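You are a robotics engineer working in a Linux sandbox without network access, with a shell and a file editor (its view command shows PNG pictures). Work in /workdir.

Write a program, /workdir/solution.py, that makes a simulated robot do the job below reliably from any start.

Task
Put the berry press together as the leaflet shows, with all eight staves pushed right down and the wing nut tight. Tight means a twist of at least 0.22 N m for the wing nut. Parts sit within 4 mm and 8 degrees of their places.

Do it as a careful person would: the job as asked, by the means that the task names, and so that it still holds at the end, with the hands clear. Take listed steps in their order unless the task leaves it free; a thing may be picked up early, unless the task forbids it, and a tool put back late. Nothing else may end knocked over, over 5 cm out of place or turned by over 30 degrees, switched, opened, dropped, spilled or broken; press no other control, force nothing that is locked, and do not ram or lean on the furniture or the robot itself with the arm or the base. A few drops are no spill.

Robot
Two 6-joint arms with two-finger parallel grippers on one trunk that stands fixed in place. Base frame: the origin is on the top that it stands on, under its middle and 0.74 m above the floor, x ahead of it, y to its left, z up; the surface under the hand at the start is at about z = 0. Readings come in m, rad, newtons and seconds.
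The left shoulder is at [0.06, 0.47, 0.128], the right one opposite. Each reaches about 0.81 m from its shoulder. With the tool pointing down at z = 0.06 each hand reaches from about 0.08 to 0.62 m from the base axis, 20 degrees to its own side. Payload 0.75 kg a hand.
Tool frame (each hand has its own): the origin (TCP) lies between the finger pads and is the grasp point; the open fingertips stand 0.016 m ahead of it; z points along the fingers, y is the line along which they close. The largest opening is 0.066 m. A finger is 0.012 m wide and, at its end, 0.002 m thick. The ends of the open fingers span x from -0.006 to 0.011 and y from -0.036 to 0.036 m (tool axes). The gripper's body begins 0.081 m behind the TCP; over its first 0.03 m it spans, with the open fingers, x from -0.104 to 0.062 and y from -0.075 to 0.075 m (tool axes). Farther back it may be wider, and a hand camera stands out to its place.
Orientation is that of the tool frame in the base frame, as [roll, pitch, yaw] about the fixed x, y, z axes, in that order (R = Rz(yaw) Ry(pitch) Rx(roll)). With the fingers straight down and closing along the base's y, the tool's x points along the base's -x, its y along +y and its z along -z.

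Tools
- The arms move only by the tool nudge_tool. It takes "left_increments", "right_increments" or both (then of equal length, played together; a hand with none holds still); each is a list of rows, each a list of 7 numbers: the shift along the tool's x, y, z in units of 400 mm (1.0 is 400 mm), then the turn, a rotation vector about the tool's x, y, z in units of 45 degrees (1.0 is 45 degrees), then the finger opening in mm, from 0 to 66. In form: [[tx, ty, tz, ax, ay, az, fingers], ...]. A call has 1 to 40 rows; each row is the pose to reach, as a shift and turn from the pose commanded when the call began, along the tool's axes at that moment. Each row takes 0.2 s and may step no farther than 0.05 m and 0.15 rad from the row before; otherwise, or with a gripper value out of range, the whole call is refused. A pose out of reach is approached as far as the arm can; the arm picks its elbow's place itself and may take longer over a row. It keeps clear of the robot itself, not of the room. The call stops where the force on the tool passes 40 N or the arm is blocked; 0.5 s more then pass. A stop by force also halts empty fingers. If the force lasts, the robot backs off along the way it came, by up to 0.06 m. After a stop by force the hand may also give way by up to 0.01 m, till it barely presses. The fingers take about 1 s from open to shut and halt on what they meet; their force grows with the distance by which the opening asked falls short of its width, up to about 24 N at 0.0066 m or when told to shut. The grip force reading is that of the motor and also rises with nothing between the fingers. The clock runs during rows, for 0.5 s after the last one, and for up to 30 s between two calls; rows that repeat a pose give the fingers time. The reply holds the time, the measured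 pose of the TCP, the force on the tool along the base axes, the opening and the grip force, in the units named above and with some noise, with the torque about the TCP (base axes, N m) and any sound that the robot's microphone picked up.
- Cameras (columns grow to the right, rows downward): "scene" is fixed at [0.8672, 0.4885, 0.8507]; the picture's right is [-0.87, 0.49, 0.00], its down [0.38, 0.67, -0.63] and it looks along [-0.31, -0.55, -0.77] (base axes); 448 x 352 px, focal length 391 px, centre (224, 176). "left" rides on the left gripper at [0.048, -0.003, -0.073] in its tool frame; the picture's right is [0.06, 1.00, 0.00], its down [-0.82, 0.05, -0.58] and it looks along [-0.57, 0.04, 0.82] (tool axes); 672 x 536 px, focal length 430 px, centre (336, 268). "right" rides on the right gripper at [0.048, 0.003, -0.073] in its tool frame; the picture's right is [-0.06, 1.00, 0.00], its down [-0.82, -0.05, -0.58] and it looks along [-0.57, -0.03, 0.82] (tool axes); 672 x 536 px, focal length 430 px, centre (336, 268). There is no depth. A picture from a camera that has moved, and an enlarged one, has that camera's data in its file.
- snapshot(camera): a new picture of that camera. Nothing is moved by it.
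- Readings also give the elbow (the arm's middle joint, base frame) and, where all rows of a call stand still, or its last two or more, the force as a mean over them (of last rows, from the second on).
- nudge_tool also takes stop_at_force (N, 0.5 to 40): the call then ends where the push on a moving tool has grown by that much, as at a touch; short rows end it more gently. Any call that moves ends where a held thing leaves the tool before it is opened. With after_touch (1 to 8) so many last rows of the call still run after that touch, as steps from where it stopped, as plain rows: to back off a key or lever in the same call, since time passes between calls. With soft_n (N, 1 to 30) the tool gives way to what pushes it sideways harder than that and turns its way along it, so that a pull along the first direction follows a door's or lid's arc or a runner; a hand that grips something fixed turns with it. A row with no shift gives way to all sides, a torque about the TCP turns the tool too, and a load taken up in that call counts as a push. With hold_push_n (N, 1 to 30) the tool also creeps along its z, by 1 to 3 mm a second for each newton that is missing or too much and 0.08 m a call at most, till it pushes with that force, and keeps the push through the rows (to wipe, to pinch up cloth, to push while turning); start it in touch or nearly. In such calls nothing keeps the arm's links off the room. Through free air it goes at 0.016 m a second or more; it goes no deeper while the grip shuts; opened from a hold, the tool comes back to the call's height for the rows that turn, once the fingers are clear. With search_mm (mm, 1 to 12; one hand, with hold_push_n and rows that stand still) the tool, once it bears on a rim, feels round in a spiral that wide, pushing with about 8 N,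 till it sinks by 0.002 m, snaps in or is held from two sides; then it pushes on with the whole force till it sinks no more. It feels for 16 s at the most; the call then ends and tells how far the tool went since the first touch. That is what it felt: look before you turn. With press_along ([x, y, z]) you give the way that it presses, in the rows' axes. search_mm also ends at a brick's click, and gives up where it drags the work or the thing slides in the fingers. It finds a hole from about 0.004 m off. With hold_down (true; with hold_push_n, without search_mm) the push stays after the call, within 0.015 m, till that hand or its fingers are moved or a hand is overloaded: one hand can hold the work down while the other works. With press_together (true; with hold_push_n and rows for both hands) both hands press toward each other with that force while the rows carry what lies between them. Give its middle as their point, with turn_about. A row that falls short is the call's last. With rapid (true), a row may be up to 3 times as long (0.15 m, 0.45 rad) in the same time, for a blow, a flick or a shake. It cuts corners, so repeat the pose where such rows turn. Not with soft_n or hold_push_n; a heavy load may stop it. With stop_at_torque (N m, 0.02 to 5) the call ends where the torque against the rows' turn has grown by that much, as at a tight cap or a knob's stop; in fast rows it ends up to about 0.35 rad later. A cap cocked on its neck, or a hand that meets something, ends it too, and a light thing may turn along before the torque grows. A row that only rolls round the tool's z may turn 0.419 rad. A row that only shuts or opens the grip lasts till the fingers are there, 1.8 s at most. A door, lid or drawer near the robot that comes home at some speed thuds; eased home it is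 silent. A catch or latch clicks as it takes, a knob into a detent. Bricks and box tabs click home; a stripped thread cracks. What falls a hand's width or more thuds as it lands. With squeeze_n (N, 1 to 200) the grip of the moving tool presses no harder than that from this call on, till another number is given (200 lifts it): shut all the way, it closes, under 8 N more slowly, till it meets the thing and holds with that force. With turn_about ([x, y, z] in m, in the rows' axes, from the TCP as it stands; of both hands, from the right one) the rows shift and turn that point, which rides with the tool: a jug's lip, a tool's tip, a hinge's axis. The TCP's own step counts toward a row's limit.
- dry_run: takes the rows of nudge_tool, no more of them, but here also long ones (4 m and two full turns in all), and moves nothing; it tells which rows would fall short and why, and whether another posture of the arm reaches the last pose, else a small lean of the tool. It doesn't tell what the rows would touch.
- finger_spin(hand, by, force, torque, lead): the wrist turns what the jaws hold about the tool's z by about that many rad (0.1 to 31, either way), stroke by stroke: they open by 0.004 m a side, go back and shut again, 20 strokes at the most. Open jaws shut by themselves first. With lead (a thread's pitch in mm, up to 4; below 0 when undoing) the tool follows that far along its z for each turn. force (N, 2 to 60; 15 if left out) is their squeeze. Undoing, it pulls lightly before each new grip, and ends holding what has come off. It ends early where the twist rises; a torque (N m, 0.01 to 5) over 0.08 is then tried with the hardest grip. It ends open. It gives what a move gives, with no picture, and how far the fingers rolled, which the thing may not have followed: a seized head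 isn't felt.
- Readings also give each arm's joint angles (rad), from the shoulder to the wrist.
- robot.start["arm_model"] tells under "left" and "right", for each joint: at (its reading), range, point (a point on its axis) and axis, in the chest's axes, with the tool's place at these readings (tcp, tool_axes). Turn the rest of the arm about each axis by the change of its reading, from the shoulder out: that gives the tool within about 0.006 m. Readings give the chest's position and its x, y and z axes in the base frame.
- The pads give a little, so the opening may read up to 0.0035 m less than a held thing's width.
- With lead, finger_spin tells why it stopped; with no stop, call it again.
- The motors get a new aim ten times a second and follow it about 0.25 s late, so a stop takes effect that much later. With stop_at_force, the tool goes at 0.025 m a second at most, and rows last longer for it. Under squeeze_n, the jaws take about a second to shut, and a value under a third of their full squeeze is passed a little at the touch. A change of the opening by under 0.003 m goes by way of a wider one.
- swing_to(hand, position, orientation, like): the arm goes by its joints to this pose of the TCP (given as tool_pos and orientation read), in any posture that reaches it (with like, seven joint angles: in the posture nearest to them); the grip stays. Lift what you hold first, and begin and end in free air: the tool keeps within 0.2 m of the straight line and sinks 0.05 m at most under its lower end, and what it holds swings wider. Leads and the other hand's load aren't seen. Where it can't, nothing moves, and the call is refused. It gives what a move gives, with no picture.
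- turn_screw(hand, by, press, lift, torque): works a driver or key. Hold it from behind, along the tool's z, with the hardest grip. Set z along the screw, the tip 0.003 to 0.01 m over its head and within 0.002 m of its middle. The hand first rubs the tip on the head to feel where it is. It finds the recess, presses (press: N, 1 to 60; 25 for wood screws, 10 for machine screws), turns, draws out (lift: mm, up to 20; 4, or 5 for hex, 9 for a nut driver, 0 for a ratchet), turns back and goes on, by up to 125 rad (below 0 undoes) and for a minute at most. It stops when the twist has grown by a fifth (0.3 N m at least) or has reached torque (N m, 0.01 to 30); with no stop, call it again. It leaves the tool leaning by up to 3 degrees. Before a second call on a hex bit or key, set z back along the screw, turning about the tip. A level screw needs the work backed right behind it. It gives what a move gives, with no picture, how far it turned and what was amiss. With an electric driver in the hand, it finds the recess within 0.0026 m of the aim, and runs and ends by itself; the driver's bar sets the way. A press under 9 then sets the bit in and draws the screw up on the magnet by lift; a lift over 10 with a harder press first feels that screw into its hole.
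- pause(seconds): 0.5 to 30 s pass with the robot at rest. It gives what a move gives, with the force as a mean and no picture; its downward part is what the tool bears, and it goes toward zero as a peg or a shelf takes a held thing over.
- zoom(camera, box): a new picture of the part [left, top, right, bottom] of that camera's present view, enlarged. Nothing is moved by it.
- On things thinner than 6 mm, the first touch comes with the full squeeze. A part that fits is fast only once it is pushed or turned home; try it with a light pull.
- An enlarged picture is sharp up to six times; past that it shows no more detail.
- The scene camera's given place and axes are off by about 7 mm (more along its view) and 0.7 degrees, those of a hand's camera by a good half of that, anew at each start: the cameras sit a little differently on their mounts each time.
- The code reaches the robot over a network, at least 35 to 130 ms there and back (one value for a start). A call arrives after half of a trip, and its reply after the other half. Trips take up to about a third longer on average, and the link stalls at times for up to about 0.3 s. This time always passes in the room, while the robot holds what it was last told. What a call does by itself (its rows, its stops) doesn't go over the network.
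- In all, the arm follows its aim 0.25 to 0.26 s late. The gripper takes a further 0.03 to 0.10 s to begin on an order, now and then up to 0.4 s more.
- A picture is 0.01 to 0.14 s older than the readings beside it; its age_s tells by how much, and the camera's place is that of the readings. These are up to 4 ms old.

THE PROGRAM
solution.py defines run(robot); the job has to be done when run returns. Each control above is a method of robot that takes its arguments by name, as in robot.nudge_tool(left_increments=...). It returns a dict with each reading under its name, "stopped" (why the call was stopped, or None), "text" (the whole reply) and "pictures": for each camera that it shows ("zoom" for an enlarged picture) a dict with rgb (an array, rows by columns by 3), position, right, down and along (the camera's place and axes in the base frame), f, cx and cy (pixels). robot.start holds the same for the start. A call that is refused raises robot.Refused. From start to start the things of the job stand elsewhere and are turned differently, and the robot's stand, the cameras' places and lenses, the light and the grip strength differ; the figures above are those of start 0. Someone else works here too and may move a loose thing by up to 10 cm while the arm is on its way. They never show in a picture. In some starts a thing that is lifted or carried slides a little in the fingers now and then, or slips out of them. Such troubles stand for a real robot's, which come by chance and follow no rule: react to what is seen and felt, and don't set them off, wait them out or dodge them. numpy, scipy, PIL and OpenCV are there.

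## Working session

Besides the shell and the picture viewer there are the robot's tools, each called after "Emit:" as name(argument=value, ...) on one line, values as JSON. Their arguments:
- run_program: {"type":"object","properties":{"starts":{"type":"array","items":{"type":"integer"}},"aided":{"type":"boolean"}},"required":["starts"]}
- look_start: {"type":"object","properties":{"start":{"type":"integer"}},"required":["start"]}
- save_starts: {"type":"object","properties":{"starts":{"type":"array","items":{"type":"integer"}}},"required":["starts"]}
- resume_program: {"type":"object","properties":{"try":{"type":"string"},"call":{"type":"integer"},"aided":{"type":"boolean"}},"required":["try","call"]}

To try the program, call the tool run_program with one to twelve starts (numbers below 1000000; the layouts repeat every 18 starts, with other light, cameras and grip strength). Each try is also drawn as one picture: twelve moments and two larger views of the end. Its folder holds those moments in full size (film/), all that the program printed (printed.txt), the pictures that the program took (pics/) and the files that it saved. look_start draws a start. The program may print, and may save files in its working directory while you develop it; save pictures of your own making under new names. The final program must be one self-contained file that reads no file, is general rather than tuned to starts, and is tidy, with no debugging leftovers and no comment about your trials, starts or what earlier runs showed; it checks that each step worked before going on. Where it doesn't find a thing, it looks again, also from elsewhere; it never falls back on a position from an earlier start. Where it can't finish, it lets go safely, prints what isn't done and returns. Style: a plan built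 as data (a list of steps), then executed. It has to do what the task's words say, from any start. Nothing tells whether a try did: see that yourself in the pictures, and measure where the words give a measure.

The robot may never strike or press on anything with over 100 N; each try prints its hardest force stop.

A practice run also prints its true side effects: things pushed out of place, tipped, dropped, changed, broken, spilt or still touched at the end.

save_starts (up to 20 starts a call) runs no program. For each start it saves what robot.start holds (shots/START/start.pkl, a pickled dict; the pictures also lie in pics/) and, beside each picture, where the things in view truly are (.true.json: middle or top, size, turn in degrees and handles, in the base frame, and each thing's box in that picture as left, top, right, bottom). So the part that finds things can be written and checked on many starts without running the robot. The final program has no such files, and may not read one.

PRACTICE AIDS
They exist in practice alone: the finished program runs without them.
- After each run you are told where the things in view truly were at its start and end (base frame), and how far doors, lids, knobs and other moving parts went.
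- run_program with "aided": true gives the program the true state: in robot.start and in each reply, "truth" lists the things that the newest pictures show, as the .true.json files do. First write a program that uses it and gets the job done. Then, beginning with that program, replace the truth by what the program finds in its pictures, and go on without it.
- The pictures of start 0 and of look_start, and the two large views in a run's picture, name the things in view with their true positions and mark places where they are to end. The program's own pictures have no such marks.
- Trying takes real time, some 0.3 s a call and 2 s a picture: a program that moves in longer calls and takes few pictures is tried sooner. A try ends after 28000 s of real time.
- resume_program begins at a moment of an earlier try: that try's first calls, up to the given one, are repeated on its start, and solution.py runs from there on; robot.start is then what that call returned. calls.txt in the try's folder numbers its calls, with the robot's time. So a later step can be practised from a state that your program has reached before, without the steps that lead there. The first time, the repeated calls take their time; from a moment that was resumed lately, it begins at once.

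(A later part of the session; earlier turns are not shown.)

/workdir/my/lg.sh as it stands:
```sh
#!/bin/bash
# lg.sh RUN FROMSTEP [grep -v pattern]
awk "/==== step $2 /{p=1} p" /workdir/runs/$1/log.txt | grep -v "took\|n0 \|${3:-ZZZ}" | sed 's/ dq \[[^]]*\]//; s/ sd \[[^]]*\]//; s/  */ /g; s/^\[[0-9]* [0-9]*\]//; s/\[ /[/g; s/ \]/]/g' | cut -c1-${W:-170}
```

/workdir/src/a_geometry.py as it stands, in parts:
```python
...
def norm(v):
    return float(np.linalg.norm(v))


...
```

```bash
cd /workdir/my && cat sv.py; sed -n 50,80p <(W=150 ./lg.sh 018_start27 0); python3 sv.py /workdir/runs/018_start27 14 16 23 33 f
```

```text
from vis import *
def shape_of(n): return FINGERS[int(n[1:])] if n in('F1','F-1') else globals()[n].shape if isinstance(globals()[n],Kind) else globals()[n]
def records(run):
    d=glob.glob(f'/workdir/runs/{run}')[0]; f=open(d+'/sees.pkl','rb'); R={}
    try:
        while 1: r=pickle.load(f); R[r[0]]=(d,*r)
    except EOFError: return R
def unpack(r):
    d,n,vid,f,c,cam,bodies,others,origin,before,step,score=r
    v=View(cv2.imread(f'{d}/view{vid}.jpg')[...,::-1].copy(),f,c,cam)
    return v,[(shape_of(s),T) for s,T in bodies],[(shape_of(s),T) for s,T in others],origin,before,step,score
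def placed(bodies,origin,step):
    M=pose(origin+step[:3],rot(step[3:]))@pose(-origin); return [(s,M@T) for s,T in bodies]
if __name__=='__main__':
    R=records(sys.argv[1]); ims=[]; refit='r' in sys.argv; full='f' in sys.argv
    for n in [int(a) for a in sys.argv[2:] if a.isdigit()]:
        v,b,o,origin,before,step,score=unpack(R[n])
        if refit: m=fit(v,b,origin,before,o); step,score=m.step,m.score
        try: im=overlay(v,placed(b,origin,step),o,scale=3,crop=not full,pad=30)
        except Exception: im=v.rgb[...,::-1].copy()
        s=min(640/im.shape[1],640/im.shape[0]); im=cv2.resize(im,None,fx=s,fy=s,interpolation=cv2.INTER_AREA)
        cv2.putText(im,'%d %.2f'%(n,score),(4,18),0,.6,(255,0,255),2); ims.append(im)
    mont(ims,'/workdir/my/a.png',min(3,len(ims)))
 l 16 rows at [309. 501. 279.] err [-0.9 0.6 0.6] 0.5° w65.8
 inspect right 
 r 15 rows at [429. -295. 215.] err [0.3 -3.1 -2.9] 0.5° w66.3
 see#37 r>block 0.84 n225 [-3.7 0.7 -3.8] [-0.3 0.3 0.6]
 see#38 r>tube 0.82 n145 [1.9 -1. 1.7] [-0. -0.3 -0.2]
 see#39 r>plate 0.76 n282 [-1.1 -0.2 -1.2] [-0.2 -0.1 0.2]
 inspect right 
 r 11 rows at [538. -315. 215.] err [-0.2 -0.3 4.4] 0.3° w66.3
 see#40 r>tube 0.78 n143 [1.1 1.6 0.2] [0.1 0.1 0.]
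 see#41 r>plate 0.64 n150 [-0.4 -0.1 -0.3] [0.1 -0.1 -0.]
 r 16 rows at [311. -499. 278.] err [0.5 0.6 -0.1] 0.2° w66.3
 inspect left 
 l 22 rows at [372. 59. 204.] err [-1.8 -2.5 -4.8] 0.7° w65.8
 see#42 l>pan 0.69 n661 [3.8 0.6 -0.7] [0.4 -0.1 0.]
 see#43 l>collar 0.87 n103 [0.2 -0.1 -1.5] [0.1 0.3 0.]
 see#44 l>block 0.00 n29 [0.1 0.1 -0.1] [0.1 -0.1 -0.]
 inspect left 
 l 12 rows at [493. 102. 177.] err [-0.1 2. 0.5] 0.1° w65.8
 see#45 l>collar 0.89 n126 [1.3 -1.5 0.4] [0.5 0.2 0.1]
 see#46 l>block 0.80 n198 [0.6 -1.1 -0.7] [-0.1 -0.1 -0.1]
 see#47 l>plate 0.85 n219 [0.1 0. -0.4] [0. -0. -0.]
 inspect left 
 l 14 rows at [420. 298. 217.] err [1.8 0.3 0.9] 0.2° w65.8
 see#48 l>stave 0.86 n195 [-0.1 0.4 0.1] [0. -0. -0.1]
 see#49 l>stave 0.83 n254 [-0.1 0.2 0.3] [0. -0. -0.]
 see#50 l>stave 0.82 n184 [-0.4 -0. 0.1] [-0. 0. -0.3]
 see#51 l>stave 0.44 n188 [0.7 3.6 3.5] [-0.4 1.4 -0.2]
 ==== step 1 bring the pan within reach
 search 
 tow right 
 l 15 rows at [308. 499. 280.] err [-1.7 -0.9 2.1] 0.7° w65.8Traceback (most recent call last):
  File "/workdir/my/sv.py", line 15, in <module>
    R=records(sys.argv[1]); ims=[]; refit='r' in sys.argv; full='f' in sys.argv
  File "/workdir/my/sv.py", line 4, in records
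    d=glob.glob(f'/workdir/runs/{run}')[0]; f=open(d+'/sees.pkl','rb'); R={}
      ~~~~~~~~~~~~~~~~~~~~~~~~~~~~~~~~~^^^
IndexError: list index out of range
```

View /workdir/my/a.png

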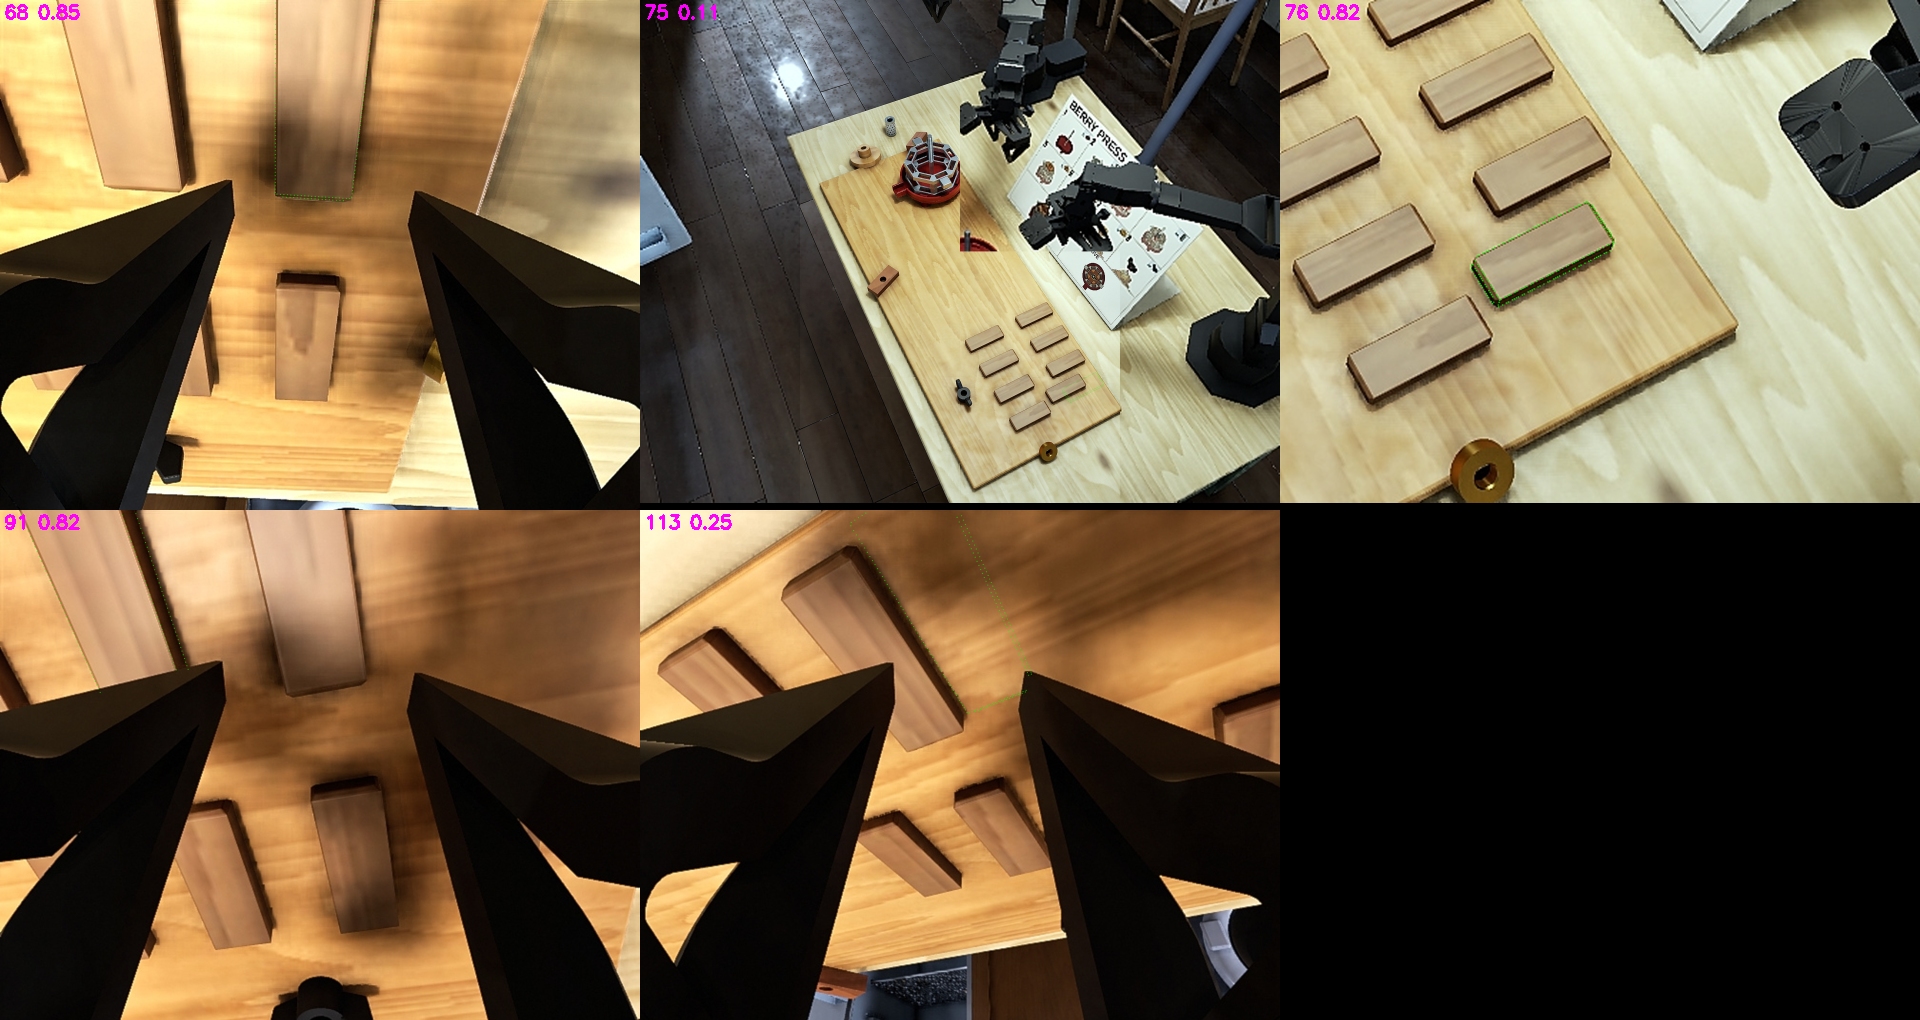

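```bash
cd /workdir/my && python3 sv.py 018_start27 14 16 23 33 36 51 f
```

```text
(no output)
```

View /workdir/my/a.png

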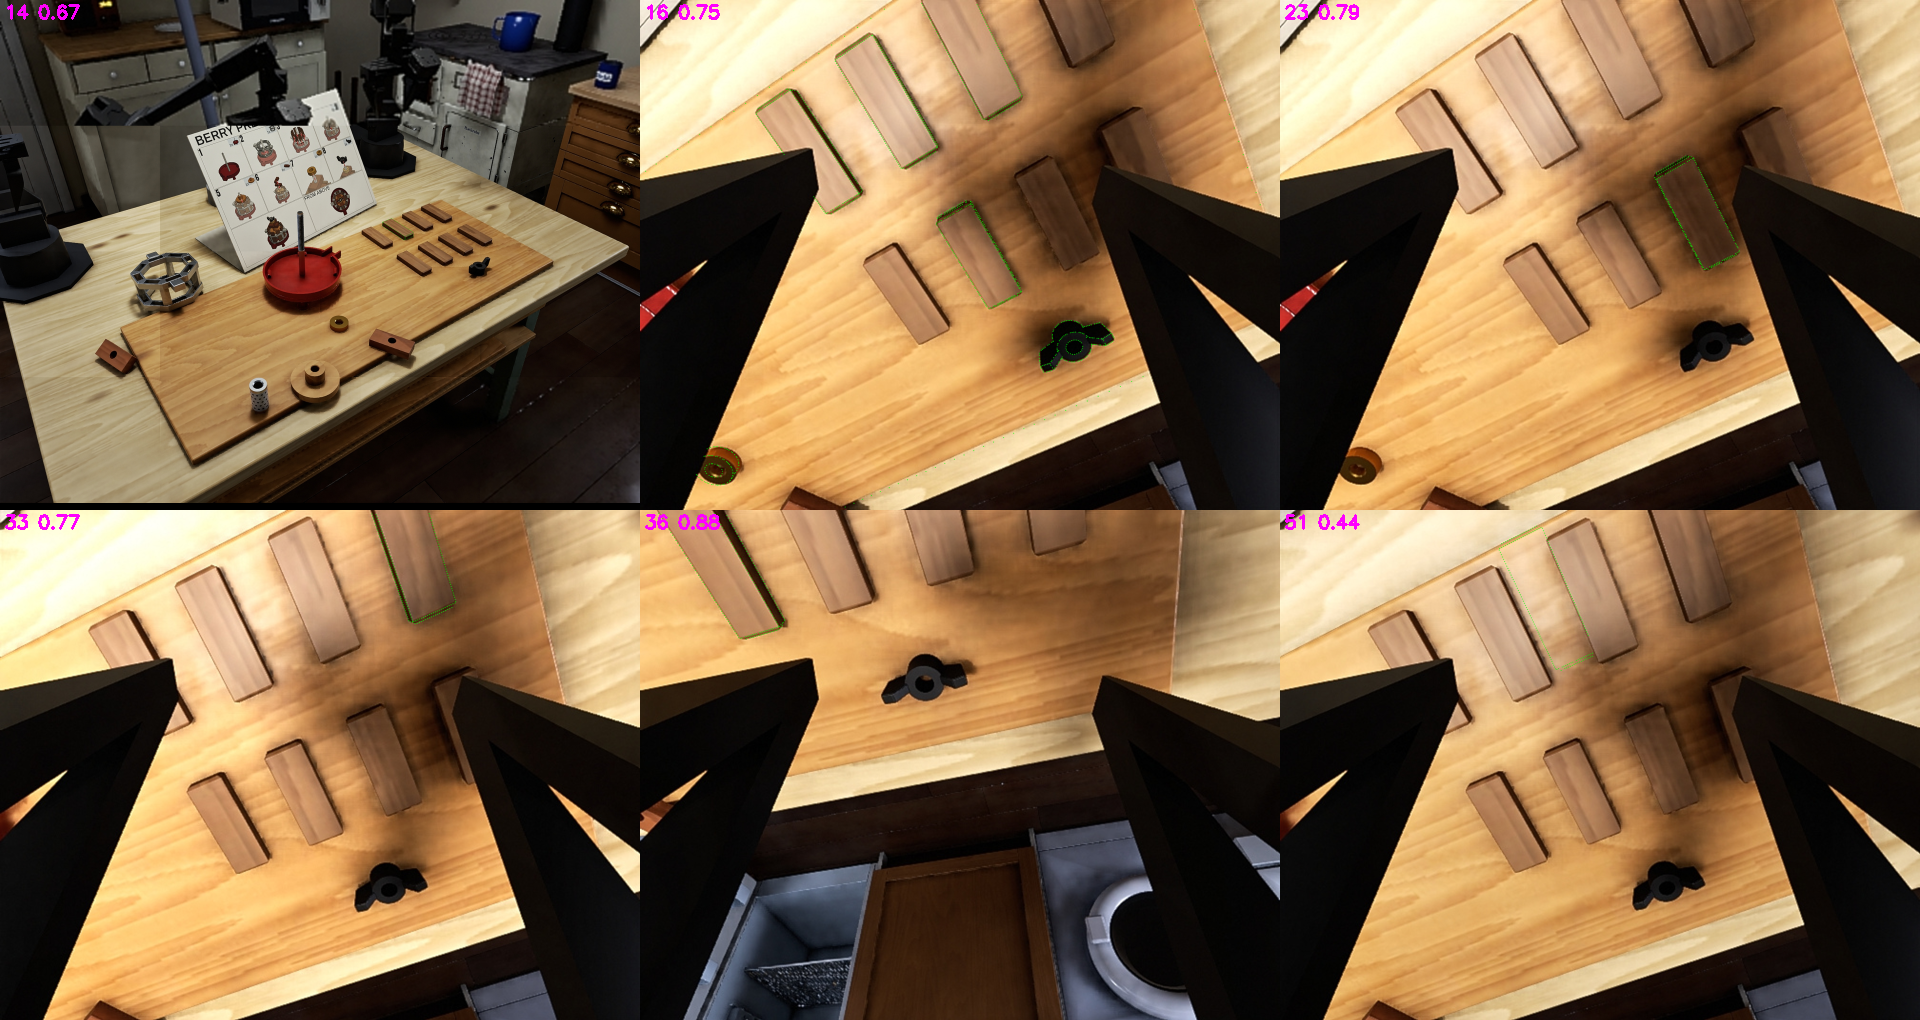

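```bash
cd /workdir && W=170 my/lg.sh 018_start20 0 | sed -n 1,26p | cut -c1-120; echo ...; awk '/==== step 3 /{p=1} p' runs/018_start20/log.txt | head -22 | cut -c1-260
```

```text
 ==== step 0 find the parts
 see#1 s>board 0.72 n348 [4.4 0.6 -2.1] [0.1 -0. 0.8]
 l 16 rows at [311. 499. 279.] err [0.5 -0.7 1.1] 0.5° w65.8
 r 21 rows at [309. -499. 279.] err [-1. 1.1 0.6] 0.3° w65.9
 see#2 s>cage 0.84 n571 [0.4 1. 1.4] [0.1 0. -0.]
 see#3 s>pan 0.75 n654 [1.1 2.4 3.7] [0.3 -0.1 -0.1]
 see#4 s>block 0.90 n203 [0. 0.1 0.1] [-0. -0. 0.]
 see#5 s>stave 0.87 n216 [3.2 4.8 12.9] [0.4 -1.6 0.6]
 see#6 s>block 0.89 n145 [-2.3 -6.3 -6.9] [-0.2 0.1 -0.2]
 see#7 s>stave 0.86 n212 [3.5 4.3 10.1] [0.3 -1.1 0.4]
 see#8 s>stave 0.86 n221 [4.6 4.8 13.3] [-0.3 -1.5 0.5]
 see#9 s>stave 0.83 n221 [2.7 4.6 10.9] [-0. -1.3 0.5]
 see#10 s>stave 0.87 n212 [5.1 4.4 14.4] [-1. -1.6 0.3]
 see#11 s>stave 0.81 n223 [3.3 4.2 12.9] [0.4 -1.8 0.6]
 see#12 s>nut 0.81 n159 [0.9 1.8 4.5] [1. -1.1 -0.6]
 see#13 s>plate 0.77 n238 [-1.3 -5.6 -6.1] [-0.2 0. 0.1]
 see#14 s>tube 0.78 n113 [0.8 1.8 2.1] [-0.1 0. 0.1]
 see#15 s>stave 0.73 n224 [2.6 2.4 8.3] [1. 0.2 -0.]
 see#16 s>stave 0.71 n242 [2.1 2.1 8.] [-0.6 -1.2 0.3]
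 see#17 s>collar 0.76 n133 [-0.3 -0.4 -1.2] [-1. 0.1 -0.2]
 inspect left 
 l 15 rows at [474. 305. 216.] err [-0.3 -0.2 -0.4] 0.1° w65.8
 see#18 l>left+1 0.83 n191 [3. -0.9 -2.1] [-0.1 -0.5 -0.2]
 see#19 l>stave+9 0.78 n1684 [-5.9 -7.9 -0.8] [-1.4 1.3 -0.5]
 see#20 l>stave 0.77 n181 [0.1 -0.1 0.4] [-0.2 -0. 0.]
 see#21 l>stave 0.80 n243 [0.1 0.7 -1.9] [0. 0.4 -0.1]
...
[71 195] ==== step 3 fit stave 1
[71 195] fetch_stave
[71 195] pick left stave 
[72 202]   l 14 rows at [419. 400.  86.] err [-0.5  1.  -0.8] 0.1° dq [-2.  0.  3. -0. -2. -0.] w46.1
[73 202]   see#66 l>stave 0.75 n178 [ 1.4 -0.4  0.4] [ 0. -0. -0.] sd [2.8 1.4 1.8]
[73 202]   see#67 l>stave 0.79 n209 [ 0.1 -0.5 -0.1] [ 0.1 -0.  -0.3] sd [1.1 1.  1.5]
[73 202]   see#68 l>stave 0.85 n133 [-0.5 -0.1 -0. ] [ 0.3 -0.2  0. ] sd [2.1 2.1 1.1]
[74 205]   l 9 rows at [420. 398.  43.] err [ 1.2 -1.1 11.4] 1.0° dq [  3. -24. -11.  -2.  25. -10.] w45.5
[75 206] nudge_tool {} | stopped in row 5 (left hand): the force on the tool passed its limit at 47 N (the readings are from after the stop); the commanded pose is now the measured one | ["left joints allow a turn about the tool's z of: [3.142, -2.793]", 'stop
[75 206] PRINT fit stave 1: the left arm was stopped: stopped in row 5 (left hand): the force on the tool passed its limit at 47 N (the readings are from after the stop); the commanded pose is now the measured one
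[75 206] recover
[78 212]   l 15 rows at [313. 501. 274.] err [ 3.1  0.7 -4.3] 0.2° dq [  1.   8.   8.  -3. -16.  -0.] w45.9
[80 217]   r 17 rows at [ 308. -499.  277.] err [-2.4  0.5 -1. ] 0.6° dq [  3. -12.  13.  -2.  -7.  10.] w25.2
[86 217]   see#69 s>stave 0.88 n218 [0.9 1.4 3.3] [ 0.1 -0.4  0.1] sd [2.2 2.8 6.5]
[86 217]   see#70 s>stave 0.86 n212 [1.1 1.2 3.2] [-0.2 -0.1  0.1] sd [2.7 3.1 6.4]
[86 217]   see#71 s>stave 0.84 n218 [1.3 1.3 3.4] [-0.1 -0.1  0.1] sd [2.7 2.9 6.5]
[86 217]   see#72 s>stave 0.84 n220 [0.8 1.1 2.9] [-0.3 -0.3  0.2] sd [2.2 3.1 6.5]
[86 217]   see#73 s>stave 0.82 n211 [1.1 0.9 3.1] [ 0.1 -0.  -0. ] sd [2.7 2.6 6.5]
[86 217]   see#74 s>stave 0.81 n223 [0.9 0.7 2.9] [ 0.1 -0.6  0.2] sd [2.2 2.6 6.5]
[86 217]   see#75 s>stave 0.11 n217 [-1.6 -1.2  2.8] [ 0.   0.4 -0.9] sd [2.7 2.4 6.5]
[87 217]   see#76 s>stave 0.82 n202 [ 3.5  3.2 10.9] [ 0.8 -1.   0.4] sd [ 6.   5.5 16.1]
[87 217]   see#77 s>stave 0.70 n242 [0.5 0.3 1.9] [-0.7 -0.6  0.2] sd [2.2 2.4 6.5]
```

```bash
cd /workdir && cat runs/01[5678]_*/log.txt | grep -B2 "shut_on" | grep " [89] rows\| 1[01] rows" | sed 's/.*err \[//; s/\].*//' | python3 -c "
import sys,numpy as np
E=np.array([[float(x) for x in l.split()] for l in sys.stdin]); n=np.linalg.norm(E,axis=1)
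print(len(E),np.percentile(n,[50,90,99,100]),np.percentile(E[:,2],[0,1,10,50,90,99,100])); print(E[np.argsort(-n)[:8]])"; grep -h -A1 -B3 "shut_on right drain" runs/018_start27/log.txt | cut -c1-150
```

```text
285 [1.72916165 3.06985176 4.37447662 6.66708332] [-3.8   -2.7   -1.     0.8    2.26   3.548  6.6  ]
[[-0.5 -0.8  6.6]
 [ 0.9 -1.1  5.4]
 [-0.8 -3.3  3.3]
 [ 1.  -2.3  3.5]
 [-0.6 -2.6  3.2]
 [-0.5  1.2  3.8]
 [-0.5 -3.   2.4]
 [ 0.7  0.  -3.8]]
[289 722]   see#250 r>plate 0.76 n447 [-0.2  0.8  1.1] [ 0.1 -0.   0. ] sd [1.  1.  1.1]
[289 722]   see#251 r>tube 0.79 n212 [0.4 0.  0.7] [-0.4 -0.3 -1. ] sd [2.1 2.1 1. ]
[290 725]   r 9 rows at [ 649. -251.   71.] err [-1.   1.1 -1. ] 0.4° dq [ 1. -3.  9.  5. -7. -5.] w43.9
[290 725] shut_on right drain tube 
[292 727]   r 5 rows at [ 651. -252.  115.] err [ 0.3  0.4 -2.2] 0.7° dq [  1.  10. -13.  -2.  10.  10.] w25.2
--
[300 742]   see#255 r>tube 0.82 n170 [-0.6 -0.   0.5] [0.  0.1 0.3] sd [2.2 2.2 1.2]
[301 744]   r 9 rows at [ 596. -397.   58.] err [1.3 2.8 0.6] 0.3° dq [  4.   8. -17.   2.  10.   8.] w43.5
[302 746]   r 5 rows at [ 592. -398.   52.] err [-2.   1.9 -5.2] 0.7° dq [3. 8. 4. 3. 1. 4.] w43.5
[302 746] shut_on right drain tube 
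[304 748]   r 5 rows at [ 595. -398.  102.] err [0.2 1.8 0. ] 0.3° dq [ 3. -0.  1.  2. -3.  6.] w25.1
--
[323 771]   r 16 rows at [ 566. -429.  110.] err [ 0.7 -0.6 -1.6] 0.2° dq [-1.  6. -5. -0.  3. -2.] w44.2
[324 771]   see#265 r>tube 0.79 n169 [-0.1 -0.3  0.1] [0.  0.1 0.5] sd [2.2 2.2 1.1]
[325 774]   r 9 rows at [ 565. -428.   57.] err [-1.   1.1 -0.4] 0.6° dq [ 2.  3. -4.  1.  8.  8.] w44.2
[325 774] shut_on right drain tube 
[327 776]   r 5 rows at [ 567. -427.  100.] err [ 1.9  2.5 -1.8] 0.3° dq [  2.   9. -10.   6.   0.  -1.] w24.7
```

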